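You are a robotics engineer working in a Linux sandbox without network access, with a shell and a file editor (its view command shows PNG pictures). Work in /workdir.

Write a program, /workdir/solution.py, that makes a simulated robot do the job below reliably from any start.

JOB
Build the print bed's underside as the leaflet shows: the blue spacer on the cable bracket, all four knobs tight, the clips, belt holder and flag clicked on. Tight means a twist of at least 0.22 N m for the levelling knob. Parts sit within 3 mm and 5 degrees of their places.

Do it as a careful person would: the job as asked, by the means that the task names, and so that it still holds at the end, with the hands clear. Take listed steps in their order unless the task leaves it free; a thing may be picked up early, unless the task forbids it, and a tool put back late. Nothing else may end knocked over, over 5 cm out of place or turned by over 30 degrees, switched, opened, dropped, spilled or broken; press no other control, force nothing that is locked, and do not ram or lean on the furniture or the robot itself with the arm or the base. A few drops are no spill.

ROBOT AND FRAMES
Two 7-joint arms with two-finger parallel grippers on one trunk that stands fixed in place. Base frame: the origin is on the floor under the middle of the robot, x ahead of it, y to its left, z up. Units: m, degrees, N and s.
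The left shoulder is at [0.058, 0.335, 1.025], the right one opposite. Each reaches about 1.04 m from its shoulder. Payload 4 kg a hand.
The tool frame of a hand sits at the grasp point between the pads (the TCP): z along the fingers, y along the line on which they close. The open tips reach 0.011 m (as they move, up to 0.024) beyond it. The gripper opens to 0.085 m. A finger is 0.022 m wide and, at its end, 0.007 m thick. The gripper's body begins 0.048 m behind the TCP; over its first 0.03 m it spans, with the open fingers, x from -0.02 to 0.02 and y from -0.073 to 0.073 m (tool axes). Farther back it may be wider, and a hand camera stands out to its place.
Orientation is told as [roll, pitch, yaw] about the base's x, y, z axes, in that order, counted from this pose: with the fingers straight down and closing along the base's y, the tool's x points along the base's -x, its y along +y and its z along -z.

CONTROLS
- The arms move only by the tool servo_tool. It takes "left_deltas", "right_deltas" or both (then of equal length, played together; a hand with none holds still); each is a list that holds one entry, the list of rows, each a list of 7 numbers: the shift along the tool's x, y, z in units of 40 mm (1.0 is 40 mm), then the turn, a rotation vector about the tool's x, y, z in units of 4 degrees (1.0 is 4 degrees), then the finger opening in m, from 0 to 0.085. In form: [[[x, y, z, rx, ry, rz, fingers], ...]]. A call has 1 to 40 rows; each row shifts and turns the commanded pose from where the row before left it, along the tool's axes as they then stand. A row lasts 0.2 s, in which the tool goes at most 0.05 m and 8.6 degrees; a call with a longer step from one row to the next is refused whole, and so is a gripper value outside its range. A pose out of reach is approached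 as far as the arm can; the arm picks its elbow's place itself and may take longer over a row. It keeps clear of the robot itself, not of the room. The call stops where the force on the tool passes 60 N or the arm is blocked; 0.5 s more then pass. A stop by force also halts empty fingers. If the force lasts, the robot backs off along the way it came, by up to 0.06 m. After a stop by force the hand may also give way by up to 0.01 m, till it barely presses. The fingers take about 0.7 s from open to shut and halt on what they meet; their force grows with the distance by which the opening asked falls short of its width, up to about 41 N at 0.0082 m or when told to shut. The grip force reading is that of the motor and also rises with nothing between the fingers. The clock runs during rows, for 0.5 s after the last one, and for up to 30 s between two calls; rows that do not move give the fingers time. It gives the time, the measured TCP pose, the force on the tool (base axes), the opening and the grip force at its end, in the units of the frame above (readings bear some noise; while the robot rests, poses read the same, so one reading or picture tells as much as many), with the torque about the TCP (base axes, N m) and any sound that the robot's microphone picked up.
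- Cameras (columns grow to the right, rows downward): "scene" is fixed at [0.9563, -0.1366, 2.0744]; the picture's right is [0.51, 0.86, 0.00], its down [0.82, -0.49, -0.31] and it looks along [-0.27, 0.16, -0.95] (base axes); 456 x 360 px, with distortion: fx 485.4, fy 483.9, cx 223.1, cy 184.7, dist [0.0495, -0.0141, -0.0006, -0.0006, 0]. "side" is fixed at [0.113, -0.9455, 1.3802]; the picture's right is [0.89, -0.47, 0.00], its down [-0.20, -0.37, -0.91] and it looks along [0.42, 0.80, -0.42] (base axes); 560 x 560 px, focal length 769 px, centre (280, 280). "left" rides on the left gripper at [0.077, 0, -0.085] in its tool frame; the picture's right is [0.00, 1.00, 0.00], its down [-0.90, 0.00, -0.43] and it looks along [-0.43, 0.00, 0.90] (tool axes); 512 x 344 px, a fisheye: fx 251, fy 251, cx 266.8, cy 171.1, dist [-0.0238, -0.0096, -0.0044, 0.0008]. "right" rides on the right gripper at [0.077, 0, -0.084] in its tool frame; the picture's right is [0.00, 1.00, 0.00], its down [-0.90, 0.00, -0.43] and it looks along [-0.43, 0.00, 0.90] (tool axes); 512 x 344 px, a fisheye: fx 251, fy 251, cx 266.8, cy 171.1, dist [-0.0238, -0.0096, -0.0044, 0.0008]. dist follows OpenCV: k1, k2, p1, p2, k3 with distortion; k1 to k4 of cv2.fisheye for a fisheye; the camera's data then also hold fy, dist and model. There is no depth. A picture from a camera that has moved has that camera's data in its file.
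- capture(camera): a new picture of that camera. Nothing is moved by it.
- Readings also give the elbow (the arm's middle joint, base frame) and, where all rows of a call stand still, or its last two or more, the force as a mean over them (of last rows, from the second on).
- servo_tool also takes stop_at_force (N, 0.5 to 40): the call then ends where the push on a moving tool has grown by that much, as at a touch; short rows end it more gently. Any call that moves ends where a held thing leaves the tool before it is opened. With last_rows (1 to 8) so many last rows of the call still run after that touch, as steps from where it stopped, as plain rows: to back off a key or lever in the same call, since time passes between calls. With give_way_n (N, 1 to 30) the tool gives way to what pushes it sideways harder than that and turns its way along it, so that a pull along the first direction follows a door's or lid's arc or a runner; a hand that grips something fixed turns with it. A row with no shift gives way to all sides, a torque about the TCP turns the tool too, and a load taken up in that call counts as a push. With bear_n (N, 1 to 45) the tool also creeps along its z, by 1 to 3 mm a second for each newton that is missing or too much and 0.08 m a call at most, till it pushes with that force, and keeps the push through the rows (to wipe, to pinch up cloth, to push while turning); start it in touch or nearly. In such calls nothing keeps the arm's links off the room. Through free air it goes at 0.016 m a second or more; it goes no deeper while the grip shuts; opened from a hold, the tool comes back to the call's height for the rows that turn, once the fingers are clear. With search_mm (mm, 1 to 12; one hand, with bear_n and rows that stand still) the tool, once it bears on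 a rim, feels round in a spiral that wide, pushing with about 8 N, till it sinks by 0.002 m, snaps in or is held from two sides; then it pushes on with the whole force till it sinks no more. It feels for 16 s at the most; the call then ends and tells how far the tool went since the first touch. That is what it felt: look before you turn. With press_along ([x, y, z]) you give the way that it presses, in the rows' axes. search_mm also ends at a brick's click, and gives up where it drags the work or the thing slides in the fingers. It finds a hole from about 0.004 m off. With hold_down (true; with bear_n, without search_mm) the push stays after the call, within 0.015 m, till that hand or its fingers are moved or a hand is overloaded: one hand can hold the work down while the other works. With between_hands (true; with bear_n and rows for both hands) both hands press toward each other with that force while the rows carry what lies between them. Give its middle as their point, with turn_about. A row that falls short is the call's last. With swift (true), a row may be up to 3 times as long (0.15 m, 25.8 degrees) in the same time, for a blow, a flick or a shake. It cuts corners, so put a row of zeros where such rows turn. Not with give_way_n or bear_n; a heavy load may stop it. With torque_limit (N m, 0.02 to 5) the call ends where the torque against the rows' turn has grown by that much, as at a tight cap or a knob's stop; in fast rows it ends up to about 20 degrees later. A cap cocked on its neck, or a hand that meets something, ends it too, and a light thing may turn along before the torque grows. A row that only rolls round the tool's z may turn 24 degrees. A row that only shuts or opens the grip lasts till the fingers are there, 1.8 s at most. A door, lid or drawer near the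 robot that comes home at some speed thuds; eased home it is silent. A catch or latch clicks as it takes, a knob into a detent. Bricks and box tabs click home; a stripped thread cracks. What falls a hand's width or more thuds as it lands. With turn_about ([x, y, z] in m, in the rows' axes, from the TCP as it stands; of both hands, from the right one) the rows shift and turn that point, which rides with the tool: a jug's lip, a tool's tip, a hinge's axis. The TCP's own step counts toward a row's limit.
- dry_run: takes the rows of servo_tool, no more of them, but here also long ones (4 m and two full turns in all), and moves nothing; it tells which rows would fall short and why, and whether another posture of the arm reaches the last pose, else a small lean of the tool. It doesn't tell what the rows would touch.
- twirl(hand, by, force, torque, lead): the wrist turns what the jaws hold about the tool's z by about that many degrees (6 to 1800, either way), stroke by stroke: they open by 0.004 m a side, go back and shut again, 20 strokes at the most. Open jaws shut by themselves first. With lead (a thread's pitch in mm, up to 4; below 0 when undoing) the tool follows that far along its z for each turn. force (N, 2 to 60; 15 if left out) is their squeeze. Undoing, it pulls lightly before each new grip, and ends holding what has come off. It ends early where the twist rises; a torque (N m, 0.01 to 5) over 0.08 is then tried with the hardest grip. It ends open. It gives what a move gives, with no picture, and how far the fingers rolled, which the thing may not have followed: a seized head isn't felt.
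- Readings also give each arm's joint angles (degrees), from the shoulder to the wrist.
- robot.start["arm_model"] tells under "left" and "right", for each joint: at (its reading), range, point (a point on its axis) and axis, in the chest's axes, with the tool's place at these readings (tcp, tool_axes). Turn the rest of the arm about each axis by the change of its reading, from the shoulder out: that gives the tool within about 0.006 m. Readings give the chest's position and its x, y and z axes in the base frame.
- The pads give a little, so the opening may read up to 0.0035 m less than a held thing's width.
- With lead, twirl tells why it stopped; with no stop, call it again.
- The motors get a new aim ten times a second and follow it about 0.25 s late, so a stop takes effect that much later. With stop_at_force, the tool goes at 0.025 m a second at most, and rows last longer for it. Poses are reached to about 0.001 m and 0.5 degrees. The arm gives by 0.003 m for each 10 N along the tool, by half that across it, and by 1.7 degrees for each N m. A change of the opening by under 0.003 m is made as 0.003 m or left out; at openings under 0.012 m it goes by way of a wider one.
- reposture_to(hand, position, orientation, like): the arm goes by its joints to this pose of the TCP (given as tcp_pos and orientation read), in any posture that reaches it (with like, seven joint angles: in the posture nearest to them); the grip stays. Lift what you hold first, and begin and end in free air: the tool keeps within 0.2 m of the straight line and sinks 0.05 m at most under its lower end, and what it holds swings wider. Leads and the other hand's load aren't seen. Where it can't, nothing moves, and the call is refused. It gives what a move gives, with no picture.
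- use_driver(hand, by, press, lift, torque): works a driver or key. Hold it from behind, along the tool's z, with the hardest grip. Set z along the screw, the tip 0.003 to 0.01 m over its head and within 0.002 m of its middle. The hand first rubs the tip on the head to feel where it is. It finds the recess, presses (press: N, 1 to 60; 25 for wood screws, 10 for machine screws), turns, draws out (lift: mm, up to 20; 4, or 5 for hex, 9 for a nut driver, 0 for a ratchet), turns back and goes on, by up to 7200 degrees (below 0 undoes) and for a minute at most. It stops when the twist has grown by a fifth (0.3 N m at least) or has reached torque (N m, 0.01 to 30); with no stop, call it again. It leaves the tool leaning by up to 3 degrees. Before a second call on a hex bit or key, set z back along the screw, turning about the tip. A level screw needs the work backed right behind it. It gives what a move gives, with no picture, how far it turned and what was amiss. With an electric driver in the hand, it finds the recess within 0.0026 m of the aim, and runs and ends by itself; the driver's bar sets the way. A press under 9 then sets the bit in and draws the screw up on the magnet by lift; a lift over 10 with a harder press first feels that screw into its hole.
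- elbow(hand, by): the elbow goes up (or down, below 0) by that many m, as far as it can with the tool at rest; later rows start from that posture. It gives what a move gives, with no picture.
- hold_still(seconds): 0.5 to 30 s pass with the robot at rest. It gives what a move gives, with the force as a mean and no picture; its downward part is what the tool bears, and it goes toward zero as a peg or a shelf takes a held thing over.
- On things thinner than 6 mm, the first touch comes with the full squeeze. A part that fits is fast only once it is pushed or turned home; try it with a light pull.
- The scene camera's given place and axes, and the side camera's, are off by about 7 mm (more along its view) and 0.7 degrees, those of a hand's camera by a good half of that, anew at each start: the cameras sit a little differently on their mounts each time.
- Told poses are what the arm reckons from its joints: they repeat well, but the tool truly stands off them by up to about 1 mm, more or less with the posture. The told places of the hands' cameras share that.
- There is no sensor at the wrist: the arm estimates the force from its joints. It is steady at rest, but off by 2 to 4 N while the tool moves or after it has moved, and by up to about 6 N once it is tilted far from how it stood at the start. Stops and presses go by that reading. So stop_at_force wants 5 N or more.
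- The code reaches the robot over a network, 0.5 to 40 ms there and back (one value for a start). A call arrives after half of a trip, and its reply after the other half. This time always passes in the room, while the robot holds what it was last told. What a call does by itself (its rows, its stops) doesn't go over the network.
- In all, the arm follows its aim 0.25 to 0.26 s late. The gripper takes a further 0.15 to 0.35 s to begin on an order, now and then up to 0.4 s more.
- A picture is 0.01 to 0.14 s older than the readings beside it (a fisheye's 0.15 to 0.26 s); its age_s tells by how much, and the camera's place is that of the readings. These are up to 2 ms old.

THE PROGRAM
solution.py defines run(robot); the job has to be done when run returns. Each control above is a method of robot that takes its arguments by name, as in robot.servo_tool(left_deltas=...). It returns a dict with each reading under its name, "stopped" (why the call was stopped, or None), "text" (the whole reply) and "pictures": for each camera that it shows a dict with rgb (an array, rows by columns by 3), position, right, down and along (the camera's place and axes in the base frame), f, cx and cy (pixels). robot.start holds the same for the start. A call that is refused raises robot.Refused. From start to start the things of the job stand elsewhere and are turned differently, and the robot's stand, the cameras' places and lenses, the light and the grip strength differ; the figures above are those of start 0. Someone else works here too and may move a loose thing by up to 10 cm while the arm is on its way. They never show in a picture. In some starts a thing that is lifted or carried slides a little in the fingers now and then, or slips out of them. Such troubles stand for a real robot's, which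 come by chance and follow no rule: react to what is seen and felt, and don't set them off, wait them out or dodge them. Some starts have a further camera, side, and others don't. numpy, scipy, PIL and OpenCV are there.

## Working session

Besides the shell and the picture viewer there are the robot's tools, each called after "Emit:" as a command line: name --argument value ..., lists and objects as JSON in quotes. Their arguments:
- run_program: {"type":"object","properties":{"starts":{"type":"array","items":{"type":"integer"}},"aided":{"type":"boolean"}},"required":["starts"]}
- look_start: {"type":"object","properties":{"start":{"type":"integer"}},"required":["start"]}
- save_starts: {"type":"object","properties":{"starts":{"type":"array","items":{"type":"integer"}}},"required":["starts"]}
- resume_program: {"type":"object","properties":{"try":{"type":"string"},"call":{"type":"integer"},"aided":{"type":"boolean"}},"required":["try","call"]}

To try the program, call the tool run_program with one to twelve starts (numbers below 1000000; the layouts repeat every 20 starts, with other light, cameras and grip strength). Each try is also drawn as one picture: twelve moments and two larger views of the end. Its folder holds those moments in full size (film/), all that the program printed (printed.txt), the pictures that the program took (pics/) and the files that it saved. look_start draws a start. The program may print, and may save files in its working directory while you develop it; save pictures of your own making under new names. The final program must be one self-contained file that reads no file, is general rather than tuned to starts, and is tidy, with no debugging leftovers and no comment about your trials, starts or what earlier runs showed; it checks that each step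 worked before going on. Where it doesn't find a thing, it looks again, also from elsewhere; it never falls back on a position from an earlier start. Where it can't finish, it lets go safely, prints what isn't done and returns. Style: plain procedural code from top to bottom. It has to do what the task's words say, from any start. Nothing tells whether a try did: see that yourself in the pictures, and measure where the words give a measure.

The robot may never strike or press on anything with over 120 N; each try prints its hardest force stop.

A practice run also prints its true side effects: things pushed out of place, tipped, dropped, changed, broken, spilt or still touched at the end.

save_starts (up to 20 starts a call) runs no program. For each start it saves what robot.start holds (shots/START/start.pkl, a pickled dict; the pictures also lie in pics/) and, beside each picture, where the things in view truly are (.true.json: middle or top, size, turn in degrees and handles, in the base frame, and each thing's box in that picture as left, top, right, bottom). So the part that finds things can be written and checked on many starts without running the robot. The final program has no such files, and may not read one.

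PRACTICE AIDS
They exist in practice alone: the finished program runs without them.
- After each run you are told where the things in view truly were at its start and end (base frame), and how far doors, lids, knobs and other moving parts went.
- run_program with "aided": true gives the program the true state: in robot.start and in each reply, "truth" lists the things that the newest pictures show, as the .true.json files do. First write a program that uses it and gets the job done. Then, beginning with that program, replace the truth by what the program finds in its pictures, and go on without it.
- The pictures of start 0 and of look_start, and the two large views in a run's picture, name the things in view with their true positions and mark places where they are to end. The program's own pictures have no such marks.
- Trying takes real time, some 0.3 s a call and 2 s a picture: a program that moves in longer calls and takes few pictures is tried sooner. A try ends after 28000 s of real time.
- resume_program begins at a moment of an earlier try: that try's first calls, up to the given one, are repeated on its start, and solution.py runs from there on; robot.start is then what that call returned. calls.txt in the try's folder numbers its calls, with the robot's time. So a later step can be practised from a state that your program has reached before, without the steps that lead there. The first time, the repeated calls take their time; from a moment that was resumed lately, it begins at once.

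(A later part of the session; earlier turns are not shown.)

```bash
cd /workdir && cat src/a_head.py src/d_motion.py
```

```text
"""Builds the underside of a print bed from its kit, in the order of the leaflet.

Every part is found in the hand cameras' pictures by its colour and then placed exactly by fitting the edges
of a model of it. The parts' sizes are in mm; everything else is in m, degrees and N, in the base frame.
"""
from functools import partial
from itertools import permutations, product
from operator import itemgetter

import cv2
import numpy as np
from scipy.spatial.transform import Rotation

UP = np.array([0.0, 0.0, 1.0])
FINGERS_DOWN = np.diag([-1.0, 1.0, -1.0])
HANDS = ("left", "right")


class Setback(Exception):
    """Something went wrong with a part, and it has to be looked for and taken anew."""


class GiveUp(Exception):
    """A step can't be finished."""


# ---------------------------------------------------------------- poses

def turn(x=0.0, y=0.0, z=0.0):
    return Rotation.from_euler("xyz", [x, y, z], degrees=True).as_matrix()


def spin(vector):
    return Rotation.from_rotvec(vector, degrees=True).as_matrix()


def spin_of(axes):
    return Rotation.from_matrix(axes).as_rotvec(degrees=True)


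def frame(origin=(0, 0, 0), axes=np.eye(3)):
    pose = np.eye(4)
    pose[:3, :3], pose[:3, 3] = axes, origin
    return pose


def at_mm(x, y, z):
    return frame(np.array([x, y, z]) / 1000)


def inverse(pose):
    return np.linalg.inv(pose)


def apply(pose, points):
    return np.asarray(points) @ pose[:3, :3].T + pose[:3, 3]


def shifted(pose, by):
    return frame(by) @ pose


def raised(pose, by):
    return shifted(pose, UP * by)


def length(vectors):
    return np.linalg.norm(vectors, axis=-1)


def wrap(angle, period=360):
    return (angle + period / 2) % period - period / 2


def yaw_of(axes):
    return np.degrees(np.arctan2(axes[1, 0] - axes[0, 1], axes[0, 0] + axes[1, 1]))


def heading_of(vector):
    return np.degrees(np.arctan2(vector[1], vector[0]))


def tilt_of(axes):
    return np.degrees(np.arccos(np.clip(axes[2, 2], -1, 1)))


# ---------------------------------------------------------------- moving the arms

SIDE = {"left": 1, "right": -1}
WRIST_TO_TCP = 0.3095
ARM_REACH = 0.726
CROSSING = 0.545            # how far a wrist may go from its shoulder toward the other arm
TWIST_RANGE = (18, 295)     # of a hand's camera, away from pointing at its shoulder, within the last joint's range
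CAMERA_PLACE, CAMERA_VIEW = np.array([0.077, 0, -0.085]), np.array([-0.43, 0, 0.903])


def call(job, control, **arguments):
    try:
        reply = getattr(job["robot"], control)(**arguments)
    except job["robot"].Refused as refusal:
        raise Setback(f"the robot refused: {refusal}")
    job["now"] = {**job["now"], **reply}
    job["heard"] += str(reply.get("heard", ""))
    dev_call(job, control, arguments, reply)  #DEV
    return reply


def tool_pose(job, hand):
    return frame(job["now"][hand + "_tcp_pos"], turn(*job["now"][hand + "_orientation"]) @ FINGERS_DOWN)


def hand_axes(yaw, pitch=0.0, roll=0.0):
    return turn(roll, pitch, yaw) @ FINGERS_DOWN


def wrist_offset(job, hand, pose):
    return apply(pose, -WRIST_TO_TCP * UP) - job["shoulder"][hand]


def stretch(job, hand, pose):
    return length(wrist_offset(job, hand, pose))


def heading_to(job, hand, pose):
    return heading_of(wrist_offset(job, hand, pose))


def twist(job, hand, pose):
    return SIDE[hand] * (yaw_of(pose[:3, :3] @ FINGERS_DOWN) - heading_to(job, hand, pose)) % 360


def reachable(job, hand, pose):
    offset = wrist_offset(job, hand, pose)
    return (length(offset) <= ARM_REACH and -SIDE[hand] * offset[1] <= CROSSING
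            and TWIST_RANGE[0] <= twist(job, hand, pose) <= TWIST_RANGE[1])


def leaned(job, hand, pose, pivot, limit=ARM_REACH):
    """The pose, leaned about the pivot toward the shoulder as far as the arm's reach needs it."""
    axis = np.cross(pivot - job["shoulder"][hand], UP)
    for angle in np.arange(0, 45, 0.5):
        leaning = frame(pivot, spin(axis / length(axis) * angle)) @ frame(-pivot) @ pose
        if stretch(job, hand, leaning) <= limit:
            break
    return leaning


def way_between(job, hand, start, goal, step):
    """Poses on a straight line to the goal. The hand turns the way round that its last joint allows."""
    rough = 160 - job["now"][hand + "_joint angles"][6]
    twists = [rough + wrap(twist(job, hand, start) - rough), twist(job, hand, goal)]
    yaws = [heading_to(job, hand, pose) + SIDE[hand] * t for pose, t in zip((start, goal), twists)]
    if length(spin_of(start[:3, :3].T @ goal[:3, :3])) < 15:
        yaws[1] = yaws[0] + wrap(yaws[1] - yaws[0])
    leans = [spin_of(pose[:3, :3] @ hand_axes(yaw).T) for pose, yaw in zip((start, goal), yaws)]
    swing = np.hypot(yaws[1] - yaws[0], length(leans[1] - leans[0]))
    count = int(np.ceil(max(length(goal[:3, 3] - start[:3, 3]) / step, swing / 7.8, 1)))
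    limit = max(ARM_REACH, stretch(job, hand, start), stretch(job, hand, goal)) + 0.001
    poses = []
    for share in np.arange(1, count + 1) / count:
        place = start[:3, 3] + share * (goal[:3, 3] - start[:3, 3])
        axes = spin(leans[0] + share * (leans[1] - leans[0])) @ hand_axes(yaws[0] + share * (yaws[1] - yaws[0]))
        poses.append(leaned(job, hand, frame(place, axes), place, limit))
    return poses


def rows_through(poses, start, opening):
    rows = []
    for last, pose in zip([start, *poses], poses):
        change = inverse(last) @ pose
        shift, turning = change[:3, 3], spin_of(change[:3, :3])
        only_rolls = length(shift) < 1e-6 and length(turning[:2]) < 1e-3
        count = int(max(length(shift) / 0.049, length(turning) / (23.9 if only_rolls else 8.5))) + 1
        for k in range(count):
            row = np.r_[spin(turning * k / count).T @ shift / 0.04, turning / 4] / count
            rows.append([*row.round(5).tolist(), opening])
    return rows


def play(job, hand, poses, **options):
    """Runs the hand through these poses. Returns why it was stopped, or None.

    The rows go on from the commanded pose, which isn't told. job["aim"] keeps track of it.
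    """
    rows, aim = rows_through(poses, job["aim"][hand], job["opening"][hand]), poses[-1]
    for first in range(0, len(rows), 40):
        reply = call(job, "servo_tool", **{hand + "_deltas": [rows[first:first + 40]]}, **options)
        if reply["stopped"]:
            break
    reached = tool_pose(job, hand)
    miss = inverse(aim) @ reached
    shift, turning = miss[:3, 3], spin_of(miss[:3, :3])
    lost_track = reply["stopped"] or "bear_n" in options or length(shift) > 0.003 or length(turning) > 2.5
    job["aim"][hand] = reached if lost_track else aim @ frame(shift * 0.3, spin(turning * 0.3))
    if job["held"] and job["now"][hand + "_finger_gap"] < job["width"] - 0.0046:
        raise Setback("it slipped out of the fingers")
    return reply["stopped"]


def move(job, hand, goal, step=0.035, rest=0, **options):
    return play(job, hand, way_between(job, hand, job["aim"][hand], goal, step) + [goal] * rest, **options)


def set_fingers(job, hand, opening):
    job["opening"][hand] = opening
    play(job, hand, [job["aim"][hand]] * 2)


def travel(job, hand, goal, height, rest=0):
    """Goes up until the TCP is at this height, across and down to the goal."""
    pace = 0.026 if job["held"] else 0.04
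    for _ in range(3):
        poses = [job["aim"][hand]]
        if length((goal - poses[0])[:2, 3]) > 0.004 or length(spin_of(goal[:3, :3].T @ poses[0][:3, :3])) > 6:
            rise, fall = height - poses[0][2, 3], height - goal[2, 3]
            if rise > 0:
                top = raised(poses[0], rise)
                poses += way_between(job, hand, poses[0], leaned(job, hand, top, top[:3, 3]), 0.015)
                poses.append(poses[-1])
            if fall > 0:
                top = raised(goal, fall)
                poses += way_between(job, hand, poses[-1], leaned(job, hand, top, top[:3, 3]), pace)
                poses.append(poses[-1])
            step = 0.012 if fall > 0 else pace
        else:
            step = 0.012
        stopped = play(job, hand, poses[1:] + way_between(job, hand, poses[-1], goal, step) + [goal] * rest)
        if not stopped and length((tool_pose(job, hand) - goal)[:3, 3]) < 0.003:
            return
        if stopped and "left the tool" not in stopped:
            break
    raise Setback("the hand didn't get where it was to go")


def push(job, hand, force, **options):
    """Presses down with this force. The push leans toward the shoulder, since the loaded arm gives outward."""
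    aim = job["aim"][hand]
    inward = (job["shoulder"][hand] - aim[:3, 3]) * [1, 1, 0]
    way = inward / length(inward) * (0 if options else 0.27) - UP
    along = aim[:3, :3].T @ way / length(way)
    return play(job, hand, [aim] * (3 if options else 6), bear_n=force, press_along=along.tolist(), **options)


def ease_off(job, hand):
    """Takes the push back, which the loaded arm would otherwise turn into a lunge."""
    for _ in range(3):
        push(job, hand, 3)
        if job["now"][hand + "_contact_force"][2] < 8:
            break


def view_pose(job, hand, target, distance, yaw, pitch=0.0):
    """The pose from which the hand's camera looks at the target."""
    axes = hand_axes(yaw, pitch)
    return leaned(job, hand, frame(target - axes @ (CAMERA_VIEW * distance + CAMERA_PLACE), axes), target, 0.72)


def lookout_pose(job, hand):
    """Drawn back from the table, with all of it in the camera's view."""
    return frame(job["shoulder"][hand] + [0.42, -0.06 * SIDE[hand], 0.0], hand_axes(15 * SIDE[hand], -15))


def park_pose(job, hand):
    """Out of the other arm's way."""
    return frame(job["shoulder"][hand] + [0.37, 0.11 * SIDE[hand], 0.0], hand_axes(55 * SIDE[hand], -5))
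```

```bash
cd /workdir && cat src/e_find.py
```

```text
# ---------------------------------------------------------------- finding things

WORK_AREA = (0.2, 0.68)     # how far from the bed's middle, along its x and y, loose parts are looked for
SURE = 0.55                 # the merit from which a find is trusted
LIKELY = 0.5                # the merit from which a find is remembered, to be looked at closely if nothing better shows
LEAST_SUPPORT = {"bed": 0.45, "carriage": 0.36}


def look(job, hand):
    shot = dict(call(job, "capture", camera=hand)["pictures"][hand])
    shot.update(hand=hand, tool=tool_pose(job, hand), gap=job["now"][hand + "_finger_gap"])
    develop(shot, job["mount"][hand])
    dev_shot(shot, job)  #DEV
    return shot


def base_pose(job, base):
    return job["bed"] @ BASES[base]


def assembly(job):
    return [(kind, job["bed"] @ place) for kind, place in job["fitted"]]


def all_things(job):
    return [("bed", job["bed"]), *assembly(job), *((kind, pose) for kind, pose, _ in job["loose"])]


def highest(job):
    return max(apply(pose, MODELS[kind]["corners"])[:, 2].max() for kind, pose in all_things(job))


def floor_at(job, point):
    """The height of what a loose part at this point lies on."""
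    board = job["bed"][2, 3]
    if point is None:
        return board
    local = apply(inverse(job["bed"]), point)
    x, y, _ = abs(local) * 1000
    if x < 48 and y < 56 and any(kind == "carriage" for kind, _ in job["fitted"]):
        return board + (CARRIAGE_HEIGHT + 4) / 1000
    if (BOARD["normals"] @ local > BOARD["offsets"])[:4].any():
        return board + BOARD["corners"][0, 2]
    return board + BED_TOP / 1000 * (max(x, y) < 90)


def on_bed(job, pose):
    return floor_at(job, pose[:3, 3]) > floor_at(job, None)


def go_free(job, hand, goal, rest=3):
    """Takes the empty hand to a pose, above everything, once the other arm is out of the way."""
    if job["working"] not in (hand, None):
        park(job)
    job["working"] = hand
    travel(job, hand, goal, highest(job) + 0.042 if job["bed"] is not None else 0.0, rest)


def park(job):
    hand = job["working"]
    if hand:
        go_free(job, hand, park_pose(job, hand), 0)
        job["working"] = None


def look_at(job, hand, point, distance, turned=30, pitch=-5):
    """A picture of the point, with the camera turned that far from the line to the shoulder."""
    yaw = heading_of(point - job["shoulder"][hand]) + SIDE[hand] * turned
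    go_free(job, hand, view_pose(job, hand, point, max(distance, 0.16 + highest(job) - point[2]), yaw, pitch), 1)
    set_fingers(job, hand, 0.085)
    return look(job, hand)


def nearer_hand(job, point):
    return min(HANDS, key=lambda hand: length(point - job["shoulder"][hand]) - 0.06 * (hand == job["working"]))


def first_sight_of_bed(job):
    for shift in ([0, 0, 0], [0.08, -0.12, 0.04], [-0.08, 0, 0.1], [0.05, 0.15, 0.05]):
        shots = []
        for hand in HANDS:
            travel(job, hand, shifted(lookout_pose(job, hand), np.array(shift) * [1, SIDE[hand], 1]), 0.0, 3)
        for hand in HANDS:
            shot = look(job, hand)
            shot["bed"], shot["support"] = spot_bed(shot)
            shots += [shot] * (shot["support"] > 0.55)
        if shots:
            job["bed"] = level(max(shots, key=lambda shot: shot["support"])["bed"])
            job["working"] = "left"
            return shots
    raise GiveUp("the bed can't be seen")


def feel_bed(job, hand):
    """The height of the bed, found by a light touch with the shut fingers. None if they meet nothing there."""
    point = apply(job["bed"], [-0.045, 0, BED_TOP / 1000 + tip_reach(0)])
    yaw = heading_of(point - job["shoulder"][hand]) + SIDE[hand] * 30
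    job["opening"][hand] = 0.0
    go_free(job, hand, frame(point + UP * 0.005, hand_axes(yaw)), 1)
    push(job, hand, 8)
    error = tool_pose(job, hand)[2, 3] - point[2]
    ease_off(job, hand)
    move(job, hand, raised(job["aim"][hand], 0.02), 0.01)
    job["opening"][hand] = 0.085
    log('   felt bed', mm(error))  #DEV
    return job["bed"][2, 3] + error if abs(error) < 0.004 else None


def calibrate_cameras(job):
    """Looks at the bed from three sides with each hand, and feels how high it lies."""
    shots = first_sight_of_bed(job)
    for hand in HANDS[::-1]:
        good = 0
        for turned, pitch in ((190, 25), (110, 12), (30, -10), (70, -5), (150, 20), (230, 15)):
            shot = look_at(job, hand, job["bed"][:3, 3], 0.24, turned, pitch)
            shot["bed"], support = fit_widely(shot, "bed", job["bed"])
            if support < 0.5:
                shot["bed"], support = spot_bed(shot)
            log('calib', hand, round(support, 2))  #DEV
            if support >= 0.5:
                job["bed"], good = level(shot["bed"]), good + 1
                shots.append(shot)
            if good == 3:
                break
        else:
            raise GiveUp("the bed can't be seen well enough")
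    job["mount"], job["bed"] = calibrate(shots)
    log('mounts', *[pstr(job["mount"][h]) for h in HANDS], 'bed', pstr(job["bed"]))  #DEV
    job["mount"], job["bed"] = calibrate(shots, feel_bed(job, job["working"]))
    log('mounts', *[pstr(job["mount"][h]) for h in HANDS], 'bed', pstr(job["bed"]))  #DEV


def follow(job, shot, base, others=()):
    """Measures the bed or the carriage anew, since the board under them slides easily. None if it isn't there."""
    guess, others = base_pose(job, base), [thing for thing in assembly(job) if thing[0] != base] + list(others)
    starts = [guess] + [guess @ frame(axes=turn(z=yaw)) for yaw in (0, 2, -2, 4, -4)]
    best, pose, support = -1.0, guess, 0.0
    for count, start in enumerate(starts):
        if count > 1 and support > LEAST_SUPPORT[base] + 0.12:
            break
        start = sweep(shot, base, start, grid(0.016, 0.001), others)[0] if count else start
        found, share = fit(shot, base, start, start, [3, 3, 0.4, 0.05, 0.05, 0.6], others, REACHES[2:])
        change = inverse(guess) @ found
        merit = share - min(0.04, 15 * length(change[:3, 3])) - 0.01 * abs(yaw_of(change))
        credible = length(change[:2, 3]) < 0.003 or len(edges_in_view(shot, base, found, others)) >= 100
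        if merit > best and credible:
            best, pose, support = merit, found, share
    log('   follow', base, round(support, 2), pstr(pose))  #DEV
    if support < LEAST_SUPPORT[base]:
        return None
    job["bed"] = level(pose @ inverse(BASES[base]), job["bed"][2, 3])
    return pose


def find_bed_again(job):
    """Looks at the whole bed, wherever it is now."""
    for turned, distance in ((30, 0.26), (100, 0.3), (170, 0.33)):
        shot = look_at(job, nearer_hand(job, job["bed"][:3, 3]), job["bed"][:3, 3], distance, turned)
        if follow(job, shot, "bed") is not None:
            return
        if any(kind == "carriage" for kind, _ in job["fitted"]):
            found = [pose for _, pose, _ in spot_carriage(shot, job["bed"][2, 3] + 0.01)]
        else:
            found = [pose for pose, support in [spot_bed(shot)] if support > 0.5]
        if found:
            job["bed"] = level(found[0], job["bed"][2, 3])
            return
    raise GiveUp("the bed can't be seen any more")


def in_line(shot, one, other):
    """Whether the camera sees these two points one behind the other."""
    eye = shot["camera"][:3, 3]
    return length(np.cross(other - eye, one - eye)) < 0.013 * length(one - eye)


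def note_loose(job, shot, point, radius):
    """Brings the list of loose parts around this point up to date."""
    placed = [kind for kind, _ in job["fitted"]]
    wanted = [kind for kind in PARTS if placed.count(kind) < [step[0] for step in STEPS].count(kind)]

    def in_question(place):
        return length((place - point)[:2]) < radius and (abs(apply(inverse(job["bed"]), place)[:2]) < WORK_AREA).all()

    def near(kind, pose):
        return in_question(middle_of(kind, pose))

    def in_sight(kind, pose):
        pixels = project(shot, apply(pose, MODELS[kind]["corners"]))
        return in_picture(shot, pixels).all() and shot["clear"][tuple(np.int32(pixels).T[::-1])].all()

    carriages = [thing for thing in job["loose"] if thing[0] == "carriage"]
    found = []
    if "carriage" in wanted and (not carriages or near(*carriages[0][:2])):
        found = spot_carriage(shot, job["bed"][2, 3])
    screens = [("bed", job["bed"])] + assembly(job) + [thing[:2] for thing in found or carriages]
    known, floor = [thing for thing in job["loose"] if thing[2] > SURE], partial(floor_at, job)
    for colour in dict.fromkeys(PARTS[kind]["colour"] for kind in wanted):
        found += spot(shot, colour, floor, screens, known, in_question)
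    if "bearing" in wanted:
        seated = [middle_of(*thing) for thing in screens if thing[0] in ("bearing", "flag", "belt holder")]
        found += [(kind, pose, merit) for kind, pose, merit in spot_bearings(shot, point, radius, floor, known)
                  if near(kind, pose) and not any(in_line(shot, middle_of(kind, pose), place) for place in seated)]
    for kind, pose, _ in job["loose"]:
        if kind not in ("bearing", "carriage") and near(kind, pose):
            found += spot_again(shot, kind, pose, screens[1:])
    found = [(kind, pose, merit - 0.2 * (kind != "carriage" and not in_sight(kind, pose)))
             for kind, pose, merit in found if kind in wanted]
    kept = [thing for thing in job["loose"] if not (near(*thing[:2]) and in_sight(*thing[:2]))]
    job["loose"] = []
    for kind, pose, merit in sorted(found + [(k, p, m - 0.1 * near(k, p)) for k, p, m in kept], key=lambda t: -t[2]):
        twins = [other for other in job["loose"] if length(middle_of(kind, pose) - middle_of(*other[:2])) < 0.012
                 or kind == other[0] == "carriage"]
        if merit > 0.3 and not twins:
            job["loose"].append((kind, pose, merit))
            if merit > LIKELY and near(kind, pose) and not on_bed(job, pose):
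                job["glimpses"].append((kind, pose, merit))
    log('   seen', [(k, mm(p[:3, 3]), round(yaw_of(p)), round(tilt_of(p)), round(float(m), 2)) for k, p, m in found if m > 0.4 and radius > 0.1 or length((middle_of(k, p) - point)[:2]) < 0.03])  #DEV
    return found


def misses_at(job, point):
    return sum(length((point - miss)[:2]) < 0.014 for miss in job["misses"])


def candidates(job, kind):
    """The loose parts of this kind with their merits, the best first. Each miss at a spot counts against it."""
    found = [(merit - 0.08 * misses_at(job, middle_of(kind, pose)), pose)
             for other, pose, merit in job["loose"] if other == kind]
    return sorted(found, key=lambda thing: -thing[0])


def is_known(job, kind):
    return any(merit > SURE for merit, _ in candidates(job, kind))


def recall(job, kind):
    """Puts a part that was only glimpsed on the list, since a shadow may have hidden it. Tells if there is one."""
    for other, pose, _ in sorted(job["glimpses"], key=lambda thing: -thing[2]):
        if other == kind and not misses_at(job, middle_of(kind, pose)):
            forget(job, middle_of(kind, pose))
            job["loose"].append((kind, pose, SURE + 0.01))
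            log('   recall', kind, pstr(pose))  #DEV
            return True
    return False


def survey(job, point, turned):
    shot = look_at(job, nearer_hand(job, point), point, 0.26, turned, 0 if turned < 90 else 5)
    follow(job, shot, "bed")
    note_loose(job, shot, point, 0.2)


def search_for(job, kind, turned):
    """Looks over the table from place after place until a part of this kind is worth a close look."""
    side = SIDE[job["working"] or "left"]
    places = [(0.04, 0.24 * side), (0.04, -0.22 * side), (0.08, 0.15), (0.08, -0.15), (0, 0), (-0.08, 0.15),
              (-0.08, -0.15), (0.02, -0.36), (0.02, 0.36), (0.02, -0.54), (0.02, 0.54)]
    points = [apply(job["bed"], [x, y, 0]) for x, y in places]
    if job["last seen"] is not None:
        survey(job, job["last seen"], turned)
        points.sort(key=lambda point: length(point - job["last seen"]))
    for point in points:
        if is_known(job, kind) or recall(job, kind):
            return
        survey(job, point, turned)


def forget(job, point):
    for things in ("loose", "glimpses"):
        job[things] = [thing for thing in job[things] if length(middle_of(*thing[:2]) - point) > 0.014]


def find_again(job, shot, kind, pose):
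    """Measures a loose part anew from close by. None if it isn't there any more, or doesn't show well enough."""
    point = job["last seen"] = middle_of(kind, pose)
    found = []
    for other, seen, merit in note_loose(job, shot, point, 0.09):
        moved = length(middle_of(other, seen) - point)
        if other == kind and (merit > SURE and moved < 0.014 or merit > 0.4 and moved < 0.003):
            found.append((merit, seen))
    if found:
        return max(found, key=itemgetter(0))[1]
    job["misses"].append(point)
    forget(job, point)
    return None


def shows_in_place(shot, kind, pose, support):
    """Whether the picture bears out a fitted part. The pale ones can't be told by their colour."""
    if kind == "bearing":
        return support > 0.3 and coloured_share(shot, kind, pose, "teal") < 0.4
    share = coloured_share(shot, kind, pose, PARTS[kind]["colour"])
    return support > (0.47 if kind == "flag" else 0.3) and (share > 0.45 or share > 0.2 and support > 0.65)


def find_in_place(job, shot, kind, base, place):
    """How the part stands against its place, if the picture shows it there or a little above. Otherwise None."""
    pose = follow(job, shot, base, [(kind, base_pose(job, base) @ place)])
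    if pose is None:
        return None
    expected, best = pose @ place, (0.0, None)
    others = [thing for thing in assembly(job) if thing[0] != kind or length((thing[1] - expected)[:3, 3]) > 0.003]
    for lift in np.arange(0, 0.009, 0.002):
        start = raised(expected, lift)
        found, support = fit(shot, kind, start, start, [0.5, 0.5, 0.7, 0.5, 0.5, 3], others, REACHES[2:])
        log('     lift', mm(lift), round(support, 2), shows_in_place(shot, kind, found, support), pstr(inverse(expected) @ found))  #DEV
        if shows_in_place(shot, kind, found, support):
            best = max(best, (support - 40 * lift, inverse(expected) @ found), key=itemgetter(0))
    log('   check', kind, round(best[0], 2), best[1] is not None and pstr(best[1]))  #DEV
    return best[1]
```

```bash
cd /workdir && cat src/f_grip.py
```

```text
# ---------------------------------------------------------------- choosing a grip

HOVER = 0.005               # a held part is measured this far above where it can first touch
RELEASE_BY = 0.009          # how much wider than a part the fingers open to let it go
AWKWARD = 22                # the hindrance from which a part is moved before it is taken
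UPRIGHT = 25                # the tilt up to which a part is taken as it lies


def grip_on(kind, pose, yaw, pitch, roll=0.0):
    """The pose of the tool that holds the upright part, turned and leaned so against it."""
    part, axes = PARTS[kind], hand_axes(yaw, pitch, roll)
    tips = np.r_[part.get("grip", (0, 0)), part["low"] + 11 * abs(np.sin(np.radians(pitch)))] / 1000
    return pose @ frame(tips - axes[:, 2] * tip_reach(part["width"] / 1000), axes)


def grip_yaws(kind):
    return np.arange(0, 360, 180 if PARTS[kind]["period"] else 15) + PARTS[kind].get("across", 0)


def hand_outline(opening):
    """Points on the fingers, their links, the gripper's body and its camera, in the tool's frame."""
    half, tip = opening * 500, tip_reach(opening) * 1000
    points = [(x, side * (half + out * thick), tip - back) for x in (-11, -5.5, 0, 5.5, 11) for out in (0, 0.5, 1)
              for back, thick in ((0, 7.5), (8, 11), (12, 13), (16, 15), (20, 15), (32, 17)) for side in BOTH]
    points += [(x, side * (half + out), tip - 40) for x in (-18, 0, 18) for out in (0, 15, 30) for side in BOTH]
    profile = [(-20, -48), (-38, -80), (60, -70), (80, -75), (98, -85)]
    points += [(x, y, z) for y in (-24, -8, 8, 24) for x, z in profile]
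    return np.array(points) / 1000


def clearance(tool, opening, things):
    """How far the hand stays from these things."""
    points, least = apply(tool, hand_outline(opening)), 0.02
    for kind, pose in things:
        corners, local = MODELS[kind]["corners"], apply(inverse(pose), points)
        local = local[((local > corners.min(0) - least) & (local < corners.max(0) + least)).all(1)]
        for solid in MODELS[kind]["solids"] if len(local) else ():
            least = min(least, (local @ solid["normals"].T - solid["offsets"]).max(1).min())
    return least


def crowding(tool, opening, things):
    return max(0.0, 0.004 - clearance(tool, opening, things)) * 8000


def hindrance(job, tool, opening, things):
    """What counts against a grip: too little room, and that the fingers have met something in one like it."""
    alike = [other for other in job["blocked"] if length((other - tool)[:3, 3]) < 0.012
             and other[:3, 2] @ tool[:3, 2] > 0.98 and abs(other[:3, 1] @ tool[:3, 1]) > 0.95]
    return crowding(tool, opening, things) + 25 * len(alike)


def neighbours(job, kind, pose):
    return [thing for thing in all_things(job) if length(middle_of(*thing) - middle_of(kind, pose)) > 0.004]


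def plan_grip(job, kind, pose, goal, hands=HANDS):
    """Picks the hand and the grip that reach both the part and its place with the least lean and the most room."""
    part, things, best = PARTS[kind], neighbours(job, kind, pose), {"cost": np.inf}
    width, pose = part["width"] / 1000, pose if tilt_of(pose) > 3 else level(pose)
    opening = width + min(1.5 * width, 0.018)
    leans = product(range(-16, 37, 4), (0, -5, 5, -10, 10, -15, 15) if kind == "cable bracket" else (0,))
    options = [(max(pitch, -1.8 * pitch) + 2 * abs(roll) + 6 * (hand != job["working"]), hand, pitch, roll)
               for pitch, roll in leans for hand in hands]
    for cost, hand, pitch, roll in sorted(options):
        if cost > best["cost"]:
            break
        now, higher = twist(job, hand, job["aim"][hand]), width * abs(np.sin(np.radians(roll)))
        takes = {yaw: raised(grip_on(kind, pose, yaw, pitch, roll), higher) for yaw in grip_yaws(kind)}
        takes = {yaw: tool for yaw, tool in takes.items() if reachable(job, hand, raised(tool, 0.015))}
        puts = {yaw: raised(grip_on(kind, goal, yaw, pitch), higher) for yaw in grip_yaws(kind)}
        puts = {yaw: tool for yaw, tool in puts.items()
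                if reachable(job, hand, raised(tool, part["entry"] / 1000 + HOVER))}
        if not takes or len(puts) < (7 if kind == "knob" else 1):
            continue
        best_twist = 160 + 110 * SIDE[hand] if kind == "knob" else 180      # a knob then has a long first stroke
        take_cost = {yaw: hindrance(job, tool, opening, things) for yaw, tool in takes.items()}
        put_cost = {yaw: crowding(tool, width + RELEASE_BY, things) + 0.03 * abs(twist(job, hand, tool) - best_twist)
                    for yaw, tool in puts.items()}
        twists = {yaw: twist(job, hand, tool) for yaw, tool in puts.items()}
        for take, tool in takes.items():
            taking = twist(job, hand, tool)
            for put in puts if part["period"] < 360 else {take} & set(puts):
                total = cost + take_cost[take] + put_cost[put] + 0.01 * (abs(taking - now) + abs(taking - twists[put]))
                if total < best["cost"]:
                    best = {"cost": total, "hand": hand, "pose": pose, "width": width, "opening": opening, "take": tool,
                            "pitch": pitch, "hindrance": take_cost[take], "held": inverse(puts[put]) @ goal}
    return best


def same_looks(kind, pose):
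    """The poses in which a lying part looks just as it does in this one."""
    _, period = max(RESTS[kind], key=lambda rest: turn(*rest[0])[2] @ pose[2, :3])
    middle = middle_of(kind, pose)
    return [frame(middle, turn(z=yaw)) @ frame(-middle) @ pose for yaw in range(0, 360, max(period, 30))]


def low_grip(kind, pose, axes, aside, ups):
    """The deepest grip near the part's middle that keeps the fingers off the floor, whichever of these ways is up."""
    corners = apply(pose, MODELS[kind]["corners"])
    width, tips = np.ptp(corners @ axes[:, 1]), middle_of(kind, pose) + axes @ [aside, 0, 0.007]
    for up in ups:
        tips = tips + up * max(0.0, (corners @ up).min() + 0.002 + 0.011 * abs(axes[:, 0] @ up) - tips @ up)
    return frame(tips - axes[:, 2] * tip_reach(width), axes), width


def far_for(job, hand, spot):
    """What counts against a spot at which this hand can't lean freely."""
    return 100 * max(0.0, length((spot - job["shoulder"][hand])[:2]) - 0.66)


def plan_shift(job, kind, pose):
    """Picks a grip in which a part that has tipped over can be turned up, by a right angle at the most.

    Where there is none, or where the part stands upright but awkwardly, it picks one to move the part as it lies.
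    """
    things, tilt, best = neighbours(job, kind, pose), tilt_of(pose), {"cost": np.inf}
    moving = {hand: 45 + min((far_for(job, hand, spot) for spot in job["free spots"]), default=0) for hand in HANDS}
    options = []
    for lying in same_looks(kind, pose):
        sides = [lying[:3, k] for k in np.argsort(-np.ptp(MODELS[kind]["corners"], axis=0)) if abs(lying[2, k]) < 0.1]
        options += [(lying, side, 0) for side in sides]
        if tilt > 10:
            options.append((lying, np.cross(lying[:3, 2], UP) if tilt < 150 else sides[0], min(tilt, 90)))
    ways = product((0, -0.005, 0.005), options, HANDS, BOTH, range(-30, 61, 10))
    for aside, (lying, side, angle), hand, sense, pitch in ways:
        cost = moving[hand] * (angle == 0) + 0.3 * abs(pitch - 15) + 6 * (hand != job["working"]) + 2000 * abs(aside)
        if cost > best["cost"] or not -30 <= pitch + sense * angle <= 60:
            continue
        turning = spin(side / length(side) * angle)
        axes = hand_axes(heading_of(sense * side) - 90, pitch)
        take, width = low_grip(kind, lying, axes, aside, [UP, turning.T @ UP])
        if reachable(job, hand, raised(take, 0.015)):
            against = hindrance(job, take, width + RELEASE_BY, things)
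            cost += against + 100 * (against > AWKWARD)
            if cost < best["cost"]:
                best = {"cost": cost, "hand": hand, "pose": lying, "width": width, "opening": width + RELEASE_BY,
                        "take": take, "hindrance": against, "held": inverse(take) @ lying,
                        "turned": turning @ lying[:3, :3]}
    return best


def plan_set_down(job, hand, axes):
    """Picks a free spot and a yaw at which to set the held part down, lying so. Gives the part's pose there."""
    (kind, held), things, best = job["held"], all_things(job), (np.inf, None)
    marks = np.vstack([apply(pose, MODELS[other]["points"]) for other, pose in things])[:, :2]
    heading = axes[:, 2] if 10 < tilt_of(axes) < 150 else axes @ turn(z=PARTS[kind].get("across", 0))[:, 0]
    for spot, yaw in product(job["free spots"], range(0, 360, 20)):
        pose = resting(kind, turn(z=yaw) @ axes, spot, job["bed"][2, 3])
        tool, inward = pose @ inverse(held), (job["shoulder"][hand] - spot)[:2]
        cost = 1500 * max(0.0, 0.05 - length(marks - spot[:2]).min()) + 20 * length(spot - job["aim"][hand][:3, 3])
        cost += far_for(job, hand, spot) + 10 * (1 - (turn(z=yaw) @ heading)[:2] @ inward / length(inward))
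        if cost < best[0] and reachable(job, hand, raised(tool, 0.015)):
            best = min(best, (cost + crowding(tool, job["width"] + RELEASE_BY, things), pose), key=itemgetter(0))
    if best[1] is None:
        raise GiveUp(f"there is no room to set the {kind} down")
    return best[1]


# ---------------------------------------------------------------- taking a part

def take(job, kind, plan):
    """Grips the part and notes how it sits in the hand."""
    hand, width = plan["hand"], plan["width"]
    job["opening"][hand], job["last seen"] = plan["opening"], middle_of(kind, plan["pose"])
    above = raised(plan["take"], 0.028)
    above = leaned(job, hand, above, above[:3, 3], ARM_REACH + 0.003)
    if job["working"] == hand and length((above - job["aim"][hand])[:2, 3]) < 0.02:
        travel(job, hand, above, job["aim"][hand][2, 3])
    else:
        go_free(job, hand, above, 0)
    for _ in range(2):
        if not move(job, hand, plan["take"], 0.005, 1, stop_at_force=10):
            break
    forget(job, job["last seen"])
    arrived = length((tool_pose(job, hand) - plan["take"])[:3, 3]) < 0.003
    if arrived:
        set_fingers(job, hand, 0.0)
    if not (arrived and -0.0042 < job["now"][hand + "_finger_gap"] - width < 0.0025):
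        job["misses"].append(job["last seen"])
        job["blocked"].append(plan["take"])
        raise Setback("the fingers didn't get hold of it" if arrived else "the fingers met something on the way down")
    miss = plan["take"][:3, :3].T @ (tool_pose(job, hand) - plan["take"])[:3, 3] * [1, 0, 1]
    job["held"], job["width"] = (kind, shifted(plan["held"], -miss)), width
    if kind not in ("bearing", "carriage") and floor_at(job, job["last seen"]) == floor_at(job, None):
        job["free spots"].append(job["last seen"])


def carry(job, hand, goal, rest=3):
    """Takes the held part over everything else."""
    kind, held = job["held"]
    corners = apply(held, MODELS[kind]["corners"])
    below = max(-(corners @ pose[2, :3]).min() for pose in (job["aim"][hand], goal))
    travel(job, hand, goal, highest(job) + 0.009 + below, rest)


def let_go(job, hand):
    """Opens the fingers and rises a little, so that they don't sink onto what the part rests on."""
    gap = job["now"][hand + "_finger_gap"]
    job["held"], job["opening"][hand] = None, min(0.085, gap + (0.007 if gap < 0.008 else RELEASE_BY + 0.002))
    move(job, hand, raised(job["aim"][hand], 0.001), rest=1)


def set_down(job, hand, axes):
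    """Sets the held part down on the board, lying so."""
    kind, held = job["held"]
    pose = job["taken from"] if kind == "carriage" else plan_set_down(job, hand, axes)
    log('  set down', pstr(pose))  #DEV
    carry(job, hand, raised(pose @ inverse(held), 0.014), 0)
    for _ in range(2):
        move(job, hand, raised(pose @ inverse(held), -0.001), 0.004, stop_at_force=8)
        if height_over(job, hand, pose @ inverse(held)) < 0.003:
            break
    let_go(job, hand)
    job["loose"].append((kind, pose, 0.7))


def drag_free(job, kind, pose):
    """Draws a part that no grip reaches away from what it lies against, with the shut fingers on its top."""
    things, middle = neighbours(job, kind, pose), middle_of(kind, pose)
    heights = apply(pose, MODELS[kind]["corners"])[:, 2]
    marks = np.vstack([apply(place, MODELS[other]["points"]) for other, place in things])
    away = middle - marks[marks[:, 2] > heights.min() + 0.002]
    away = (away / length(away)[:, None] ** 5).sum(0) * [1, 1, 0]
    options = []
    for hand, yaw, pitch in product(HANDS, range(0, 360, 15), (0, 10, 20, 30)):
        axes = hand_axes(yaw, pitch)
        tips = np.r_[middle[:2], heights.max()] + 0.011 * axes[:, 0] * (pitch > 0)
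        tool = frame(tips - axes[:, 2] * tip_reach(0), axes)
        if reachable(job, hand, raised(tool, 0.01)):
            options.append((hindrance(job, tool, 0.0, things) + 0.3 * pitch, hand, tool))
    if not options:
        raise GiveUp(f"the {kind} lies out of reach")
    _, hand, tool = min(options, key=itemgetter(0))
    log('  drag', hand, round(_, 1), pstr(tool), mm(away / length(away)))  #DEV
    job["opening"][hand] = 0.0
    go_free(job, hand, raised(tool, 0.005), 1)
    push(job, hand, 6)
    move(job, hand, shifted(job["aim"][hand], 0.028 * away / length(away)), 0.006, stop_at_force=15)
    move(job, hand, raised(job["aim"][hand], 0.02), 0.01)
    job["blocked"].append(tool)
    forget(job, middle)


def shift_part(job, kind, pose):
    """Turns up a part that has tipped over, or moves it to where it can be taken."""
    point = middle_of(kind, pose)
    misses = misses_at(job, point) % 3          # the hand's own shadow may have lain on it
    shot = look_at(job, nearer_hand(job, point), point, 0.18 + 0.03 * misses, 30 + 70 * misses)
    pose = find_again(job, shot, kind, pose)
    if pose is None:
        return
    plan = plan_shift(job, kind, pose)
    log('  plan shift', plan.get("hand"), 'cost', round(plan["cost"], 1), pstr(pose), 'take', "hand" in plan and pstr(plan["take"]))  #DEV
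    if "hand" not in plan or is_awkward(plan) and (on_bed(job, pose) or misses_at(job, job["last seen"])):
        drag_free(job, kind, pose)
    else:
        take(job, kind, plan)
        set_down(job, plan["hand"], plan["turned"])


def is_awkward(plan):
    return "hand" not in plan or plan["hindrance"] > AWKWARD


def best_finds(job, kind):
    """The poses of the likeliest parts of this kind. One that has fallen on the bed comes first: it is in the way."""
    found = candidates(job, kind)
    if job["last seen"] is not None:
        least = SURE + 0.07 * (PARTS[kind]["colour"] == "pale")
        found = [(merit, pose) for merit, pose in found if merit > least and on_bed(job, pose)] or found
    return [pose for merit, pose in found if merit >= min(found[0][0], max(SURE, found[0][0] - 0.15))]


def fetch(job, kind, goal):
    """Finds a part of this kind, measures it from just above and takes it. Gives the plan of the grip."""
    shifts_left, angles = 6 * (kind in RESTS), [30, 130, 80, 180]
    for _ in range(20):
        if angles:
            search_for(job, kind, angles[0])
            angles = angles if is_known(job, kind) else angles[1:]
        poses = best_finds(job, kind)
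        if not poses:
            continue
        plans = [plan_grip(job, kind, pose, goal) for pose in poses if tilt_of(pose) < UPRIGHT]
        plan = min(plans, key=itemgetter("cost"), default={})
        if shifts_left and is_awkward(plan):
            shift_part(job, kind, plan.get("pose", poses[0]))
            shifts_left -= 1
            continue
        if "hand" not in plan:
            break
        higher = 0.025 * min(misses_at(job, middle_of(kind, plan["pose"])), 2)       # out of the hand's own shadow
        hand, above = plan["hand"], raised(plan["take"], (0.1 if kind == "carriage" else 0.055) + higher)
        job["opening"][hand] = 0.085 if kind == "carriage" else plan["opening"]
        go_free(job, hand, leaned(job, hand, above, above[:3, 3]))
        pose = find_again(job, look(job, hand), kind, plan["pose"])
        plan = plan_grip(job, kind, pose, goal, [hand]) if pose is not None and tilt_of(pose) < UPRIGHT else {}
        if "hand" in plan and not (shifts_left and is_awkward(plan)):
            log('  plan', hand, 'pitch', plan["pitch"], 'cost', round(plan["cost"], 1), round(plan["hindrance"]), 'take', pstr(plan["take"]))  #DEV
            job["taken from"] = pose
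            take(job, kind, plan)
            return plan
    raise GiveUp(f"no {kind} can be found and taken")
```

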